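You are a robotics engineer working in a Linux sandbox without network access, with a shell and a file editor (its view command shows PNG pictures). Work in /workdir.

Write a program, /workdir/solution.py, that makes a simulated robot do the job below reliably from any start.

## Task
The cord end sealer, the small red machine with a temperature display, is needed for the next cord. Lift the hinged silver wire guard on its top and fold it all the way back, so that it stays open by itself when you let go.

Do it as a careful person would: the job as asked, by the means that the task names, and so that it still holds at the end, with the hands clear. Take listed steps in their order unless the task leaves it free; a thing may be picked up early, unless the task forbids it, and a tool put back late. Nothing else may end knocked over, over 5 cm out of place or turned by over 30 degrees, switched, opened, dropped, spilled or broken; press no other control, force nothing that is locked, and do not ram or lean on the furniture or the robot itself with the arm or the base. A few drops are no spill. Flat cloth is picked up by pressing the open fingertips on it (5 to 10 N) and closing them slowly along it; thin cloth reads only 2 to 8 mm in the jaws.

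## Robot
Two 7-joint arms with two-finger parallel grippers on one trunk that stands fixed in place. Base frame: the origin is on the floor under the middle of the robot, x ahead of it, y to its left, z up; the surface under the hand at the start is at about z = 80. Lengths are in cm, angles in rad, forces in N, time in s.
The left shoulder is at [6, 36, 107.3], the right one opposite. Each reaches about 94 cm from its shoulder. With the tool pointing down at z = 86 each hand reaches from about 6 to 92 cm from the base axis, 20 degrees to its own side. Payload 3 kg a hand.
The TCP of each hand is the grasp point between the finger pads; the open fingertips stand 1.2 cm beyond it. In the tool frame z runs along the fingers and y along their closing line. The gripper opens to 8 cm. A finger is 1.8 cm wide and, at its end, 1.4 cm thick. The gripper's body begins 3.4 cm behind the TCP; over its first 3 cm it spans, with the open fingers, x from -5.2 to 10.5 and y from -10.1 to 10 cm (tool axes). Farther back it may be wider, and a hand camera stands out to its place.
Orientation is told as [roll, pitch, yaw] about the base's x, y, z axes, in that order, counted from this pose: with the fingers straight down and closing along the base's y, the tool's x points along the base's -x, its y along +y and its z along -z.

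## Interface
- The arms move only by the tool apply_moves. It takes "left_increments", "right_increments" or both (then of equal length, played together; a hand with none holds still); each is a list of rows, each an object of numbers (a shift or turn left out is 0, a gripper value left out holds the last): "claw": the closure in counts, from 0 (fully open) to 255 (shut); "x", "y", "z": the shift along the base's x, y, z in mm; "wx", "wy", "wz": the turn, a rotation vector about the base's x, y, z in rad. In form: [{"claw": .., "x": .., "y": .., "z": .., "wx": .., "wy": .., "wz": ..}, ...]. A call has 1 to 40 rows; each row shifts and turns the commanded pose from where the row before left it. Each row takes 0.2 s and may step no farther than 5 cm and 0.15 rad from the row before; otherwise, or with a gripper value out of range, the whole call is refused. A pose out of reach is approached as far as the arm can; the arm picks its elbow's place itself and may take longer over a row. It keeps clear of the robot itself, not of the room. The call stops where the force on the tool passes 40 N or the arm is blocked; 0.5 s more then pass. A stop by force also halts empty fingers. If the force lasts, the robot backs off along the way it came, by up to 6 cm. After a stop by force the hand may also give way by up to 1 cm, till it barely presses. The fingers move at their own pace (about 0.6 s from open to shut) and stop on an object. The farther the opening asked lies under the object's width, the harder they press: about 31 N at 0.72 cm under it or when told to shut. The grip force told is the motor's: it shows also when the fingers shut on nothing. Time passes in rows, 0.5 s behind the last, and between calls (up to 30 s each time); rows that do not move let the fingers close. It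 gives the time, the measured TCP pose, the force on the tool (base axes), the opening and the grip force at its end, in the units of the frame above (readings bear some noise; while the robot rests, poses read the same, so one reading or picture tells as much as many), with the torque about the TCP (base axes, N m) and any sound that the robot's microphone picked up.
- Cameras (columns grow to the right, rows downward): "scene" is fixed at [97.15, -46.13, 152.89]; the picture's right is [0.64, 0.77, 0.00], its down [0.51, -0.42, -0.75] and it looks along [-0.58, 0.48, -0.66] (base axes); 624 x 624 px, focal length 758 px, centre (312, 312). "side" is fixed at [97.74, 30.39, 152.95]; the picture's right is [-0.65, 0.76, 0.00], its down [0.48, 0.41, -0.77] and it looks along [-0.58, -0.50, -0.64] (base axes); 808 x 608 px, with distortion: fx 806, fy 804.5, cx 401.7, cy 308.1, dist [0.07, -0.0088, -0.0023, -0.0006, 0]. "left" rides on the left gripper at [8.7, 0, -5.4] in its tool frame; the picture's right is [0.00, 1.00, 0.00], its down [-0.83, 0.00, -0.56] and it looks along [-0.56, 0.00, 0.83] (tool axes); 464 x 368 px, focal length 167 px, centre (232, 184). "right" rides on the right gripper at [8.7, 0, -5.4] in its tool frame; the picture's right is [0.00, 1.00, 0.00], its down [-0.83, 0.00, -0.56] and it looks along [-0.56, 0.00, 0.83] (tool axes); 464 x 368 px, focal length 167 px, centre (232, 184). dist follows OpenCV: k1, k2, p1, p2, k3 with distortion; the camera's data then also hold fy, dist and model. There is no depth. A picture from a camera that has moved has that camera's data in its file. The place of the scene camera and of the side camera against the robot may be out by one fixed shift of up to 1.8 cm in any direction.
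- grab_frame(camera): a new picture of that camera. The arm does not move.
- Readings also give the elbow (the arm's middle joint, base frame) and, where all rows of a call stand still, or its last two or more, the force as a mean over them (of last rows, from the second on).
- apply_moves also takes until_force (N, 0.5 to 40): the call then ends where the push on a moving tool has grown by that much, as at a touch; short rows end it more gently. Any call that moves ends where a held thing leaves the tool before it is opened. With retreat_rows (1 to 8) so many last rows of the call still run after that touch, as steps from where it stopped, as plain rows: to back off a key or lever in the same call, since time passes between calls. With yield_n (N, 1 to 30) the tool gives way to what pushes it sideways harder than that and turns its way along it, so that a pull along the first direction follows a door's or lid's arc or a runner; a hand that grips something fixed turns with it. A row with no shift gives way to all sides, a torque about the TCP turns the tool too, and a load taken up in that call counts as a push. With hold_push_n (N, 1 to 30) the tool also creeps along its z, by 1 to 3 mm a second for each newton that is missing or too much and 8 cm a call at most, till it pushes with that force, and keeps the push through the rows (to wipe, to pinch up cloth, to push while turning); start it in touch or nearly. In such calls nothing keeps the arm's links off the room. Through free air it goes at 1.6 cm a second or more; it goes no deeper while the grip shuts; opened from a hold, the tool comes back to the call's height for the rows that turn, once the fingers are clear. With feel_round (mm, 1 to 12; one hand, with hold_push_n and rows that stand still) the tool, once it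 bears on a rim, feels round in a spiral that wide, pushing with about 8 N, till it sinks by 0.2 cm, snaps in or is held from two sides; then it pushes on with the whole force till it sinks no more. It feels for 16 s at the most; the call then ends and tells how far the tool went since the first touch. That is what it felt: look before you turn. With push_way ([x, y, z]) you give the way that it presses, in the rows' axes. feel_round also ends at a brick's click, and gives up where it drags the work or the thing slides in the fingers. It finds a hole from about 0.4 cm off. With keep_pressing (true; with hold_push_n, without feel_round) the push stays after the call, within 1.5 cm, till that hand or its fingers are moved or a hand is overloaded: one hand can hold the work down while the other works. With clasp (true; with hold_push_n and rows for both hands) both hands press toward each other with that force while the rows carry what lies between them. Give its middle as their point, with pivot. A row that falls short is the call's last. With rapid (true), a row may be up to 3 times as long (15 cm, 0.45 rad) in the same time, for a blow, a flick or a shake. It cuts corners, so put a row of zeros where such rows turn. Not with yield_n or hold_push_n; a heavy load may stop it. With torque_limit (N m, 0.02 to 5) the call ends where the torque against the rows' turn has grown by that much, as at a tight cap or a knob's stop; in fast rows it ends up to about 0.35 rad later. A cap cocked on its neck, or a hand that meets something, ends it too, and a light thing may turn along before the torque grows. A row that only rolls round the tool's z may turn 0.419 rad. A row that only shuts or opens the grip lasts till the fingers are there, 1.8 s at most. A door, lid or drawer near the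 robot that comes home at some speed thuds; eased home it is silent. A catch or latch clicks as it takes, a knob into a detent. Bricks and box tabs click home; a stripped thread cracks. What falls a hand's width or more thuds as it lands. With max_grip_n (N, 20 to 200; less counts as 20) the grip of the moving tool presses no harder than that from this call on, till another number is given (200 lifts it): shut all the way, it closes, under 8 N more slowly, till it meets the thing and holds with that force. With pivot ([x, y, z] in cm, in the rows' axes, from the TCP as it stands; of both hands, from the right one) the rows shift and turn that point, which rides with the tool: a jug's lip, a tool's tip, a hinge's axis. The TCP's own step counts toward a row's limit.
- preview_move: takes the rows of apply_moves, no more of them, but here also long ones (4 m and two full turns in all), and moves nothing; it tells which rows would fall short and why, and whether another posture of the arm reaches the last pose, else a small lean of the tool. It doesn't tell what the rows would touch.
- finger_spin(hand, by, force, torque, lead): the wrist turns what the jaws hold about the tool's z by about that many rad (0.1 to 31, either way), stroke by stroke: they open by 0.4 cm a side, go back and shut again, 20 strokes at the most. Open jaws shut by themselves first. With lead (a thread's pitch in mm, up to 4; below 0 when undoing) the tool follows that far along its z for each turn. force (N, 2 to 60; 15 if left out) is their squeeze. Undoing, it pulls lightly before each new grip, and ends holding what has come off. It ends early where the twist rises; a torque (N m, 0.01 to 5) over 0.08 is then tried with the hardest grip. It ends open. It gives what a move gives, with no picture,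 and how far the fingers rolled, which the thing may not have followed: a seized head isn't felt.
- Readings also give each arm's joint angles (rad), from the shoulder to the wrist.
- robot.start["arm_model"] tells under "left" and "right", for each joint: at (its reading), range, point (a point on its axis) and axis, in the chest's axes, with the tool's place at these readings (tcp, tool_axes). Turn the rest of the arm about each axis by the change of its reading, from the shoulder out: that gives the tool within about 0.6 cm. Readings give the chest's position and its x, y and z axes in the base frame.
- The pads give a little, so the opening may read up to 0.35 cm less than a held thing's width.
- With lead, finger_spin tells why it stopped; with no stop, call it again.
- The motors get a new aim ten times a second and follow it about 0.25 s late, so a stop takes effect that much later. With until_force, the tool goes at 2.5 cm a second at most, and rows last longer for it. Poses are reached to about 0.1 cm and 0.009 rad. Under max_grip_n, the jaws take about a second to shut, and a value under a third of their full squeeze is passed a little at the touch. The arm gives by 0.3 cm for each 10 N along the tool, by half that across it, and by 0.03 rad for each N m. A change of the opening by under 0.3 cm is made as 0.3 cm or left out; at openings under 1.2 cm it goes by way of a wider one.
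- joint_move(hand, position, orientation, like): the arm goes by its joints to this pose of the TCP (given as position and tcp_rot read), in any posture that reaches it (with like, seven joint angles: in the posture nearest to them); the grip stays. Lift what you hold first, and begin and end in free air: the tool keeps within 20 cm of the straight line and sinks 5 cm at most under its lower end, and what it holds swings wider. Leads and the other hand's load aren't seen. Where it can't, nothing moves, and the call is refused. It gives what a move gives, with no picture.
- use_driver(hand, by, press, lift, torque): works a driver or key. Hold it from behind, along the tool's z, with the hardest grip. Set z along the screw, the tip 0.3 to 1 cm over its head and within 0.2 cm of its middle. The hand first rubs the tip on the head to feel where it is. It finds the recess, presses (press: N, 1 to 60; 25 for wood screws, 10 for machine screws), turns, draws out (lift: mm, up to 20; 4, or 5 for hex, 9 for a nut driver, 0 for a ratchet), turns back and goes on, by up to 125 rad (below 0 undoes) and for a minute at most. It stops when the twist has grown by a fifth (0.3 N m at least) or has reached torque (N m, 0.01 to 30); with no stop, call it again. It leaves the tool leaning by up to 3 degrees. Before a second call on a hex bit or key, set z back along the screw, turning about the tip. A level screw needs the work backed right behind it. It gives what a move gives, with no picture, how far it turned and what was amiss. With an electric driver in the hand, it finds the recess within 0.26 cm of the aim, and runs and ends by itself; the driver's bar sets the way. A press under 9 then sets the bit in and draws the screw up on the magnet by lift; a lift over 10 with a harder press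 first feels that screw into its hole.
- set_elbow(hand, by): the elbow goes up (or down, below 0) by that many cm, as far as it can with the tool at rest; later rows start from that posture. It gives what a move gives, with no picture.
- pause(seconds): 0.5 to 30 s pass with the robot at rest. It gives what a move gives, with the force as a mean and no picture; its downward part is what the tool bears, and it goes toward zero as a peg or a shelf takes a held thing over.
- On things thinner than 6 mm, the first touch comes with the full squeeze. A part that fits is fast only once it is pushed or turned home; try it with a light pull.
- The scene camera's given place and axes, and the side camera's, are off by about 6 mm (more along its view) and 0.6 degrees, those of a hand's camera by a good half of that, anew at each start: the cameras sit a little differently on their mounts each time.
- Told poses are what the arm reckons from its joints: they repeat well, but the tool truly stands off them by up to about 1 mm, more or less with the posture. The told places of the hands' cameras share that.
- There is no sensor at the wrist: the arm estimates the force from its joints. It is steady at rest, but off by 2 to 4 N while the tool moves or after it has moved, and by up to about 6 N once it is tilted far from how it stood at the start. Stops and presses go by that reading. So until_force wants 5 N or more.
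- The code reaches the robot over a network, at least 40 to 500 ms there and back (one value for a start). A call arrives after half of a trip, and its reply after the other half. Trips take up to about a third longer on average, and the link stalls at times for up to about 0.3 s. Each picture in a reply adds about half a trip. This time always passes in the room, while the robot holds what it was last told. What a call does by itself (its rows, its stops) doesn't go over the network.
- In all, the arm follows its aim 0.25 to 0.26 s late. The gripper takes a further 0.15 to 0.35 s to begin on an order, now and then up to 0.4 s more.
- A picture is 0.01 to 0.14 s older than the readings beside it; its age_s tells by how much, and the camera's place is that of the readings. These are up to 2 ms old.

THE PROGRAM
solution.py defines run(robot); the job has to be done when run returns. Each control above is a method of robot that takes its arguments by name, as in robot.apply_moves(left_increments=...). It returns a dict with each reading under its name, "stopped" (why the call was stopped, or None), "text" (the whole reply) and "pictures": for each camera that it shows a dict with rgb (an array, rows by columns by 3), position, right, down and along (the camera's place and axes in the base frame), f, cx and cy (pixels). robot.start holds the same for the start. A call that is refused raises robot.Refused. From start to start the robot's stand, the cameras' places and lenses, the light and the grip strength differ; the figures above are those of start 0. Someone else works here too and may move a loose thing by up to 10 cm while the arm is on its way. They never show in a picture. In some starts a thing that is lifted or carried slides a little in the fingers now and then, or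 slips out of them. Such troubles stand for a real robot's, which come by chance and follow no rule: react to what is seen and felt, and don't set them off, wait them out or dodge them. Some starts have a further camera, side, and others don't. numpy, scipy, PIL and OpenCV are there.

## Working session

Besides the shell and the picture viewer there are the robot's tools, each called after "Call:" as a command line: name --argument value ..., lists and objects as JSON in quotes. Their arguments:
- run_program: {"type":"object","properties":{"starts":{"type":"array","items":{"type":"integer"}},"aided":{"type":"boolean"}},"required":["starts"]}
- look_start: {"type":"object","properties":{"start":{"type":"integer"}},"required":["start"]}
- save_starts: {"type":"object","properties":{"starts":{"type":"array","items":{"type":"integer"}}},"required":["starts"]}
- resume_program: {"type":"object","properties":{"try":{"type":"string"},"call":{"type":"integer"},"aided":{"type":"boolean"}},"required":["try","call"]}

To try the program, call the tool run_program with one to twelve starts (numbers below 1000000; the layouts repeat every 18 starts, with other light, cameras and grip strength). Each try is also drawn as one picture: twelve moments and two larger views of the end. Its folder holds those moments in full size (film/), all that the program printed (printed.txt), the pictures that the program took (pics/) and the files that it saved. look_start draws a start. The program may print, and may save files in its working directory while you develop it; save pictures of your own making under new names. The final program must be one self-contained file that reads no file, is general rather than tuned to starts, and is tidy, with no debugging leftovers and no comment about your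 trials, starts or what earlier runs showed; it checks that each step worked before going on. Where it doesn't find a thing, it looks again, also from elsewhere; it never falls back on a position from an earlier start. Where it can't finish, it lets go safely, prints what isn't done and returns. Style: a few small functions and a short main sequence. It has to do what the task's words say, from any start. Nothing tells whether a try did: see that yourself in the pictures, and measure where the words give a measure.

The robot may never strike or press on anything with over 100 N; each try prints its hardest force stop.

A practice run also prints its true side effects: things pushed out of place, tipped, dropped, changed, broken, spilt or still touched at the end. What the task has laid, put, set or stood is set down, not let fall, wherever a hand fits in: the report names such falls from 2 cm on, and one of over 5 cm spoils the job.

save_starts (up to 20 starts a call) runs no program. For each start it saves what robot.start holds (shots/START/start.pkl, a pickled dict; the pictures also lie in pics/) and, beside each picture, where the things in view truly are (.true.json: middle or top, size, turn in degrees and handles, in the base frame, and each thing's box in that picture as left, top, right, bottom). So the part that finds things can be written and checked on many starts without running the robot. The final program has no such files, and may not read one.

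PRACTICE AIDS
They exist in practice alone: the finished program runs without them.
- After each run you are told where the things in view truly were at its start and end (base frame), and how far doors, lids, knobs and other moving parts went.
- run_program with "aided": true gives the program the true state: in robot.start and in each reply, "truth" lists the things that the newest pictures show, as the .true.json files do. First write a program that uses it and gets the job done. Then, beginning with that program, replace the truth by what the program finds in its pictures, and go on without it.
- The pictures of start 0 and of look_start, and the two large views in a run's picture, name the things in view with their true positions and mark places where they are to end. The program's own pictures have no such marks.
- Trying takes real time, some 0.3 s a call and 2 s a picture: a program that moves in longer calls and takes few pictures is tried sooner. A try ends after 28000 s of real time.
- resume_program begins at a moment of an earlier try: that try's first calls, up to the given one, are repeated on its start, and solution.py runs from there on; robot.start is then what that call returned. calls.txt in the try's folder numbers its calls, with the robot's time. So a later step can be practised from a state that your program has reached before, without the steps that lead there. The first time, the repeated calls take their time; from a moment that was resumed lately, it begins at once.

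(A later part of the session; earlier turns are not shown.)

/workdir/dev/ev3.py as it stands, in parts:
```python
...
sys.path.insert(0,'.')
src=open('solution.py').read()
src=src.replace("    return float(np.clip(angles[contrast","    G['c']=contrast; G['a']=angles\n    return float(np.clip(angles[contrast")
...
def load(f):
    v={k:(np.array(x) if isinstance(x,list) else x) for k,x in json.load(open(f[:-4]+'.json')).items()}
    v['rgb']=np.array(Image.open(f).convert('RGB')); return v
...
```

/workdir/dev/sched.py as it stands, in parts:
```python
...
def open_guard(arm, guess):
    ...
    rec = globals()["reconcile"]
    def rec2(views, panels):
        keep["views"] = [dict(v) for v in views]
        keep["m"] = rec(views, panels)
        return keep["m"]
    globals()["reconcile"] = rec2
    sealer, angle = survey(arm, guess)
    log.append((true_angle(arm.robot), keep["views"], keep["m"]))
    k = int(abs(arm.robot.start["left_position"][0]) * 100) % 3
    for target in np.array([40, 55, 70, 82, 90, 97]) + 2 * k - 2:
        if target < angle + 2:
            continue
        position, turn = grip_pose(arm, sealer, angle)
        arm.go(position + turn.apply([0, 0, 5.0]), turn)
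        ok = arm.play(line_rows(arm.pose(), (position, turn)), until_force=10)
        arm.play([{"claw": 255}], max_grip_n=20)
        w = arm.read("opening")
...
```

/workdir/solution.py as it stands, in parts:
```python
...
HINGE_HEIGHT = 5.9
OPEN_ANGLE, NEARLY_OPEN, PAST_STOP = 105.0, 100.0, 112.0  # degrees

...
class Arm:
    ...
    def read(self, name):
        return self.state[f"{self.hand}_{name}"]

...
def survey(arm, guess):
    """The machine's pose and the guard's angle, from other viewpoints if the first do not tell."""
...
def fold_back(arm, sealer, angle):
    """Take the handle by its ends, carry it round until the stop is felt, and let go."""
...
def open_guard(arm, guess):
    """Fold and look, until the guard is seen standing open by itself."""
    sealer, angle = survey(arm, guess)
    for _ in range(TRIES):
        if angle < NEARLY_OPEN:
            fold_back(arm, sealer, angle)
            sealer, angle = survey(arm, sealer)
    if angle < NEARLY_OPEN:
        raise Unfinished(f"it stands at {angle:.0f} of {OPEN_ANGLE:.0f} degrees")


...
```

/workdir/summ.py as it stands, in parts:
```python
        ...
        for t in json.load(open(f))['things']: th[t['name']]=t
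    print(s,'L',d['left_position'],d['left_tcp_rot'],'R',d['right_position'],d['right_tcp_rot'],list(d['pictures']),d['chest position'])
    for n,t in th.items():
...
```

View /workdir/runs/009_start3/film.png

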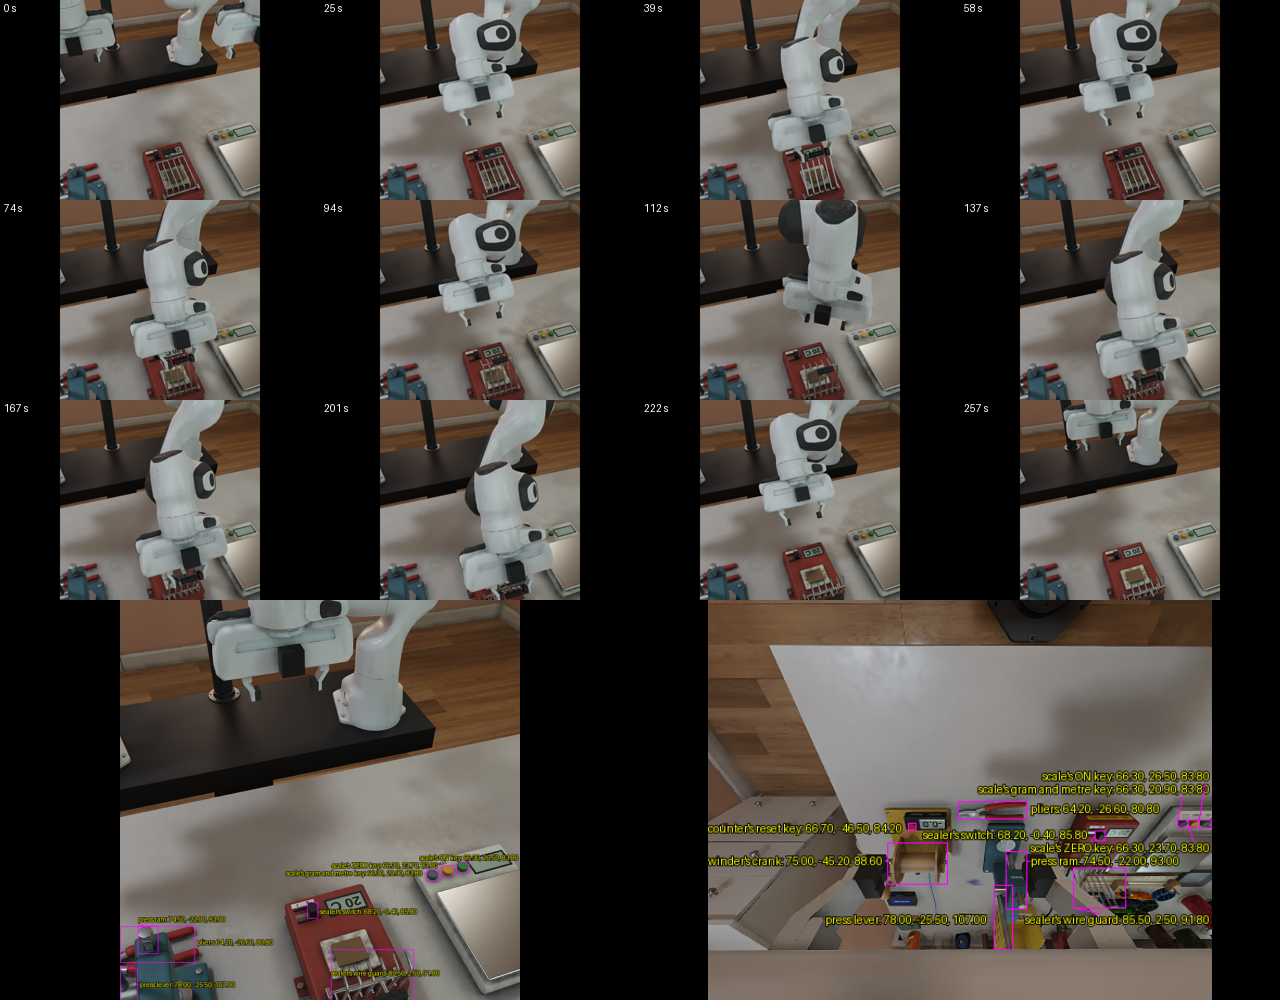

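```bash
cd /workdir && python3 - <<'E'
s=open('solution.py').read()
s=s.replace("OPEN_ANGLE, NEARLY_OPEN, PAST_STOP = 105.0, 100.0, 112.0","OPEN_ANGLE, NEARLY_OPEN, PAST_STOP = 105.0, 97.0, 112.0")
open('solution.py','w').write(s)
E
cp solution.py dev/v3.py
cat > dev/faults.py <<'E'


# ---- experiment: forced faults
_n = {"spot": 0, "fit": 0, "grip": 0, "angle": 0}
_spot, _fit, _grip, _angle = spot_sealer, fit_panel, grip_pose, guard_angle


def spot_sealer(views):
    _n["spot"] += 1
    r = _spot(views)
    print("spot", _n["spot"], None if r is None else np.round(r, 1))
    return None if _n["spot"] <= 2 else r


def fit_panel(view, guess):
    _n["fit"] += 1
    r = _fit(view, guess)
    if r is None:
        print("fit really failed", _n["fit"])
    return None if _n["fit"] in (2, 4, 8) else r


def guard_angle(*a):
    _n["angle"] += 1
    r = _angle(*a)
    print("angle", r, np.round(a[1], 2))
    return None if _n["angle"] == 3 else r


def grip_pose(arm, sealer, angle):
    _n["grip"] += 1
    p, t = _grip(arm, sealer, angle)
    return (p + t.apply([0, 0, 3.0]) if _n["grip"] == 1 else p), t
E
cat dev/v3.py dev/faults.py > solution.py
```

```text
(no output)
```

Call:
run_program --starts '[4,5,7]' --aided true

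```text
start 4: the program ran to its end; ended at 134 s after 103 calls; force stops 0; side effects: none; picture: runs/010_start4/film.png
truly, at the start (base frame, cm): sealer's wire guard middle [69.8, -7.5, 88.2], turned to -0.0 degrees (shut 0.0, open 105.0); press lever middle [73.0, -35.5, 107.0], turned to -0.0 degrees (shut 0.0, open 72.0); press ram middle [69.5, -32.0, 93.0], slid to 0.0 (shut -0.1, open 2.4); sealer's switch middle [63.2, -10.4, 85.8], slid to 0.0 (shut 0.0, open 1.6); scale pan middle [72.9, 17.5, 84.1], slid to -0.0 (shut -0.2, open 0.8); scale's ZERO key middle [61.3, 13.7, 83.8], slid to -0.0 (shut 0.0, open 0.4); scale's ON key middle [61.3, 16.5, 83.8], slid to -0.0 (shut 0.0, open 0.4); pliers middle [59.2, -36.6, 80.8], turned -87.0 degrees; scale's gram and metre key middle [61.3, 10.9, 83.8], slid to -0.0 (shut 0.0, open 0.4); cord scale middle [69.5, 17.5, 81.5], turned -90.0 degrees; jig's thumb screw middle [90.5, 9.6, 85.8], turned to 0.0 degrees (shut 0.0, open 90.0); winder's crank middle [70.0, -55.2, 88.6], turned to -0.0 degrees (shut 0.0, open 360.0); jig's sliding post middle [90.6, 10.5, 82.9], slid to 0.0 (shut 0.0, open 8.0); counter's reset key middle [61.7, -56.5, 84.2], slid to -0.0 (shut 0.0, open 0.4); bracelet jig middle [90.5, 14.5, 83.1], turned -90.0 degrees
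truly, at the end (base frame, cm): sealer's wire guard middle [80.5, -7.5, 91.8], turned to 105.0 degrees (shut 0.0, open 105.0); sealer's switch middle [63.2, -10.4, 85.8], slid to 0.0 (shut 0.0, open 1.6); scale's gram and metre key middle [61.3, 10.9, 83.8], slid to -0.0 (shut 0.0, open 0.4); scale's ZERO key middle [61.3, 13.7, 83.8], slid to -0.0 (shut 0.0, open 0.4); scale's ON key middle [61.3, 16.5, 83.8], slid to -0.0 (shut 0.0, open 0.4); press ram middle [69.5, -32.0, 93.0], slid to 0.0 (shut -0.1, open 2.4); press lever middle [73.0, -35.5, 107.0], turned to -0.0 degrees (shut 0.0, open 72.0); cord scale middle [69.5, 17.5, 81.5], turned -90.0 degrees; scale pan middle [72.9, 17.5, 84.1], slid to -0.0 (shut -0.2, open 0.8); pliers middle [59.2, -36.6, 80.8], turned -87.0 degrees
truly, parts that move: sealer's wire guard turns from 0 (shut) to 105 (open) degrees: -0 at the start, -0 to 105 on the way, 105 at the end; press lever turns from 0 (shut) to 72 (open) degrees: -0 at the start, -0 to -0 on the way, -0 at the end; press ram slides from -1 (shut) to 24 (open) mm: 0 at the start, 0 to 0 on the way, 0 at the end; sealer's switch slides from 0 (shut) to 16 (open) mm: 0 at the start, 0 to 0 on the way, 0 at the end; scale pan slides from -2 (shut) to 8 (open) mm: -0 at the start, -0 to -0 on the way, -0 at the end; scale's ZERO key slides from 0 (shut) to 4 (open) mm: -0 at the start, -0 to -0 on the way, -0 at the end; scale's ON key slides from 0 (shut) to 4 (open) mm: -0 at the start, -0 to -0 on the way, -0 at the end; scale's gram and metre key slides from 0 (shut) to 4 (open) mm: -0 at the start, -0 to -0 on the way, -0 at the end
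spot 1 [76.5 -7.5 85.9  0. ]
spot 2 [76.  -8.  85.9  0. ]
spot 3 [76.5 -7.5 85.9  0. ]
spot 4 [76.5 -7.5 85.9  0. ]
spot 5 [76.5 -7.5 85.9  0. ]
spot 6 [76.  -7.5 85.9  0. ]
angle 0.0 [76.59 -7.5  85.91 -0.  ]
angle 0.0 [76.58 -7.48 85.92 -0.  ]
angle 105.0 [76.55 -7.47 85.91 -0.  ]
spot 7 [76.  -7.5 85.9  0. ]
angle 105.0 [76.52 -7.5  85.89 -0.  ]
The guard is folded all the way back and stays open.

start 5: the program ran to its end; ended at 136 s after 103 calls; force stops 0; side effects: none; picture: runs/010_start5/film.png
truly, at the start (base frame, cm): sealer's wire guard middle [64.8, -2.5, 88.2], turned to -0.0 degrees (shut 0.0, open 105.0); press lever middle [68.0, -30.5, 107.0], turned to -0.0 degrees (shut 0.0, open 72.0); press ram middle [64.5, -27.0, 93.0], slid to 0.0 (shut -0.1, open 2.4); scale's ON key middle [56.3, 21.5, 83.8], slid to -0.0 (shut 0.0, open 0.4); scale's ZERO key middle [56.3, 18.7, 83.8], slid to -0.0 (shut 0.0, open 0.4); scale's gram and metre key middle [56.3, 15.9, 83.8], slid to -0.0 (shut 0.0, open 0.4); scale pan middle [67.9, 22.5, 84.1], slid to -0.0 (shut -0.2, open 0.8); winder's crank middle [65.0, -50.2, 88.6], turned to -0.0 degrees (shut 0.0, open 360.0); cord scale middle [64.5, 22.5, 81.5], turned -90.0 degrees; pliers middle [54.2, -31.6, 80.8], turned -87.0 degrees; sealer's switch middle [58.2, -5.4, 85.8], slid to 0.0 (shut 0.0, open 1.6); counter's reset key middle [56.7, -51.5, 84.2], slid to -0.0 (shut 0.0, open 0.4)
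truly, at the end (base frame, cm): sealer's wire guard middle [75.5, -2.5, 91.8], turned to 105.0 degrees (shut 0.0, open 105.0); sealer's switch middle [58.2, -5.4, 85.8], slid to 0.0 (shut 0.0, open 1.6); scale's gram and metre key middle [56.3, 15.9, 83.8], slid to -0.0 (shut 0.0, open 0.4); scale's ZERO key middle [56.3, 18.7, 83.8], slid to -0.0 (shut 0.0, open 0.4); scale's ON key middle [56.3, 21.5, 83.8], slid to -0.0 (shut 0.0, open 0.4); press ram middle [64.5, -27.0, 93.0], slid to 0.0 (shut -0.1, open 2.4); press lever middle [68.0, -30.5, 107.0], turned to -0.0 degrees (shut 0.0, open 72.0); cord scale middle [64.5, 22.5, 81.5], turned -90.0 degrees; scale pan middle [67.9, 22.5, 84.1], slid to -0.0 (shut -0.2, open 0.8); pliers middle [54.2, -31.6, 80.8], turned -87.0 degrees
truly, parts that move: sealer's wire guard turns from 0 (shut) to 105 (open) degrees: -0 at the start, -0 to 105 on the way, 105 at the end; press lever turns from 0 (shut) to 72 (open) degrees: -0 at the start, -0 to -0 on the way, -0 at the end; press ram slides from -1 (shut) to 24 (open) mm: 0 at the start, 0 to 0 on the way, 0 at the end; scale's ON key slides from 0 (shut) to 4 (open) mm: -0 at the start, -0 to -0 on the way, -0 at the end; scale's ZERO key slides from 0 (shut) to 4 (open) mm: -0 at the start, -0 to -0 on the way, -0 at the end; scale's gram and metre key slides from 0 (shut) to 4 (open) mm: -0 at the start, -0 to -0 on the way, -0 at the end; scale pan slides from -2 (shut) to 8 (open) mm: -0 at the start, -0 to -0 on the way, -0 at the end; winder's crank turns from 0 (shut) to 360 (open) degrees: -0 at the start, -0 to -0 on the way, -0 at the end
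spot 1 [71.5 -2.  85.9  0. ]
spot 2 [71.5 -2.  85.9  0. ]
spot 3 [71.5 -2.  85.9  0. ]
spot 4 [71.5 -2.  85.9  0. ]
spot 5 [71.5 -2.  85.9  0. ]
spot 6 [71.5 -2.  85.9  0. ]
angle 0.0 [ 7.158e+01 -2.600e+00  8.599e+01 -1.000e-02]
angle 0.0 [71.57 -2.54 85.98 -0.  ]
angle 105.0 [71.54 -2.53 85.98 -0.  ]
spot 7 [71.5 -2.  85.9  0. ]
angle 105.0 [ 7.151e+01 -2.580e+00  8.594e+01 -1.000e-02]
The guard is folded all the way back and stays open.

start 7: the program ran to its end; ended at 146 s after 105 calls; force stops 0; side effects: none; picture: runs/010_start7/film.png
truly, at the start (base frame, cm): sealer's wire guard middle [74.8, 2.5, 88.2], turned to -0.0 degrees (shut 0.0, open 105.0); press lever middle [78.0, -25.5, 107.0], turned to -0.0 degrees (shut 0.0, open 72.0); press ram middle [74.5, -22.0, 93.0], slid to 0.0 (shut -0.1, open 2.4); scale's ON key middle [66.3, 26.5, 83.8], slid to -0.0 (shut 0.0, open 0.4); scale's ZERO key middle [66.3, 23.7, 83.8], slid to -0.0 (shut 0.0, open 0.4); scale's gram and metre key middle [66.3, 20.9, 83.8], slid to -0.0 (shut 0.0, open 0.4); pliers middle [64.2, -26.6, 80.8], turned -87.0 degrees; scale pan middle [77.9, 27.5, 84.1], slid to -0.0 (shut -0.2, open 0.8); cord scale middle [74.5, 27.5, 81.5], turned -90.0 degrees; counter's reset key middle [66.7, -46.5, 84.2], slid to -0.0 (shut 0.0, open 0.4)
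truly, at the end (base frame, cm): sealer's wire guard middle [85.5, 2.5, 91.8], turned to 105.0 degrees (shut 0.0, open 105.0); sealer's switch middle [68.2, -0.4, 85.8], slid to 0.0 (shut 0.0, open 1.6); press lever middle [78.0, -25.5, 107.0], turned to -0.0 degrees (shut 0.0, open 72.0); scale's gram and metre key middle [66.3, 20.9, 83.8], slid to -0.0 (shut 0.0, open 0.4); scale's ZERO key middle [66.3, 23.7, 83.8], slid to -0.0 (shut 0.0, open 0.4); scale's ON key middle [66.3, 26.5, 83.8], slid to -0.0 (shut 0.0, open 0.4); press ram middle [74.5, -22.0, 93.0], slid to 0.0 (shut -0.1, open 2.4); counter's reset key middle [66.7, -46.5, 84.2], slid to -0.0 (shut 0.0, open 0.4); pliers middle [64.2, -26.6, 80.8], turned -87.0 degrees; winder's crank middle [75.0, -45.2, 88.6], turned to -0.0 degrees (shut 0.0, open 360.0)
truly, parts that move: sealer's wire guard turns from 0 (shut) to 105 (open) degrees: -0 at the start, -0 to 105 on the way, 105 at the end; press lever turns from 0 (shut) to 72 (open) degrees: -0 at the start, -0 to -0 on the way, -0 at the end; press ram slides from -1 (shut) to 24 (open) mm: 0 at the start, 0 to 0 on the way, 0 at the end; scale's ON key slides from 0 (shut) to 4 (open) mm: -0 at the start, -0 to -0 on the way, -0 at the end; scale's ZERO key slides from 0 (shut) to 4 (open) mm: -0 at the start, -0 to -0 on the way, -0 at the end; scale's gram and metre key slides from 0 (shut) to 4 (open) mm: -0 at the start, -0 to -0 on the way, -0 at the end; scale pan slides from -2 (shut) to 8 (open) mm: -0 at the start, -0 to -0 on the way, -0 at the end; counter's reset key slides from 0 (shut) to 4 (open) mm: -0 at the start, -0 to -0 on the way, -0 at the end
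spot 1 [81.5  2.5 85.9  0. ]
spot 2 [81.5  2.5 85.9  0. ]
spot 3 [81.5  2.5 85.9  0. ]
spot 4 [81.5  2.  85.9  0. ]
spot 5 [81.5  2.  85.9  0. ]
spot 6 [81.5  2.  85.9  0. ]
angle 0.0 [81.44  2.46 85.85 -0.  ]
angle 0.0 [81.42  2.47 85.88  0.  ]
angle 105.0 [81.36  2.5  85.83  0.  ]
spot 7 [81.5  2.5 85.9  0. ]
angle 105.0 [81.4   2.47 85.82 -0.  ]
The guard is folded all the way back and stays open.
```

```bash
cd /workdir && cp dev/v3.py solution.py && python3 - <<'E'
s=open('solution.py').read()
old='''        if angle < NEARLY_OPEN:
            fold_back(arm, sealer, angle)
            sealer, angle = survey(arm, sealer)
'''
new='''        if angle >= NEARLY_OPEN:
            break
        fold_back(arm, sealer, angle)
        sealer, angle = survey(arm, sealer)
'''
assert old in s
open('solution.py','w').write(s.replace(old,new))
import pickle,glob,numpy as np
P=np.array([[*d['left_position'],*d['right_position']] for d in (pickle.load(open(f,'rb')) for f in glob.glob('shots/*/start.pkl'))])
print(P.min(0),P.max(0))
E
cp solution.py dev/v4.py; python3 -m pyflakes solution.py 2>&1 | head; grep -n "print\|open(" solution.py
```

```text
[ 45.85  14.71 110.13  44.   -34.78 110.15] [ 68.01  30.98 121.03  66.94 -15.45 120.9 ]
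python3.13: No module named pyflakes
330:        print(f"Not done: drawing the hand back; {reason}")
342:        print("The guard is folded all the way back and stays open.")
344:        print(f"Not done: folding the guard back; {reason}")
```

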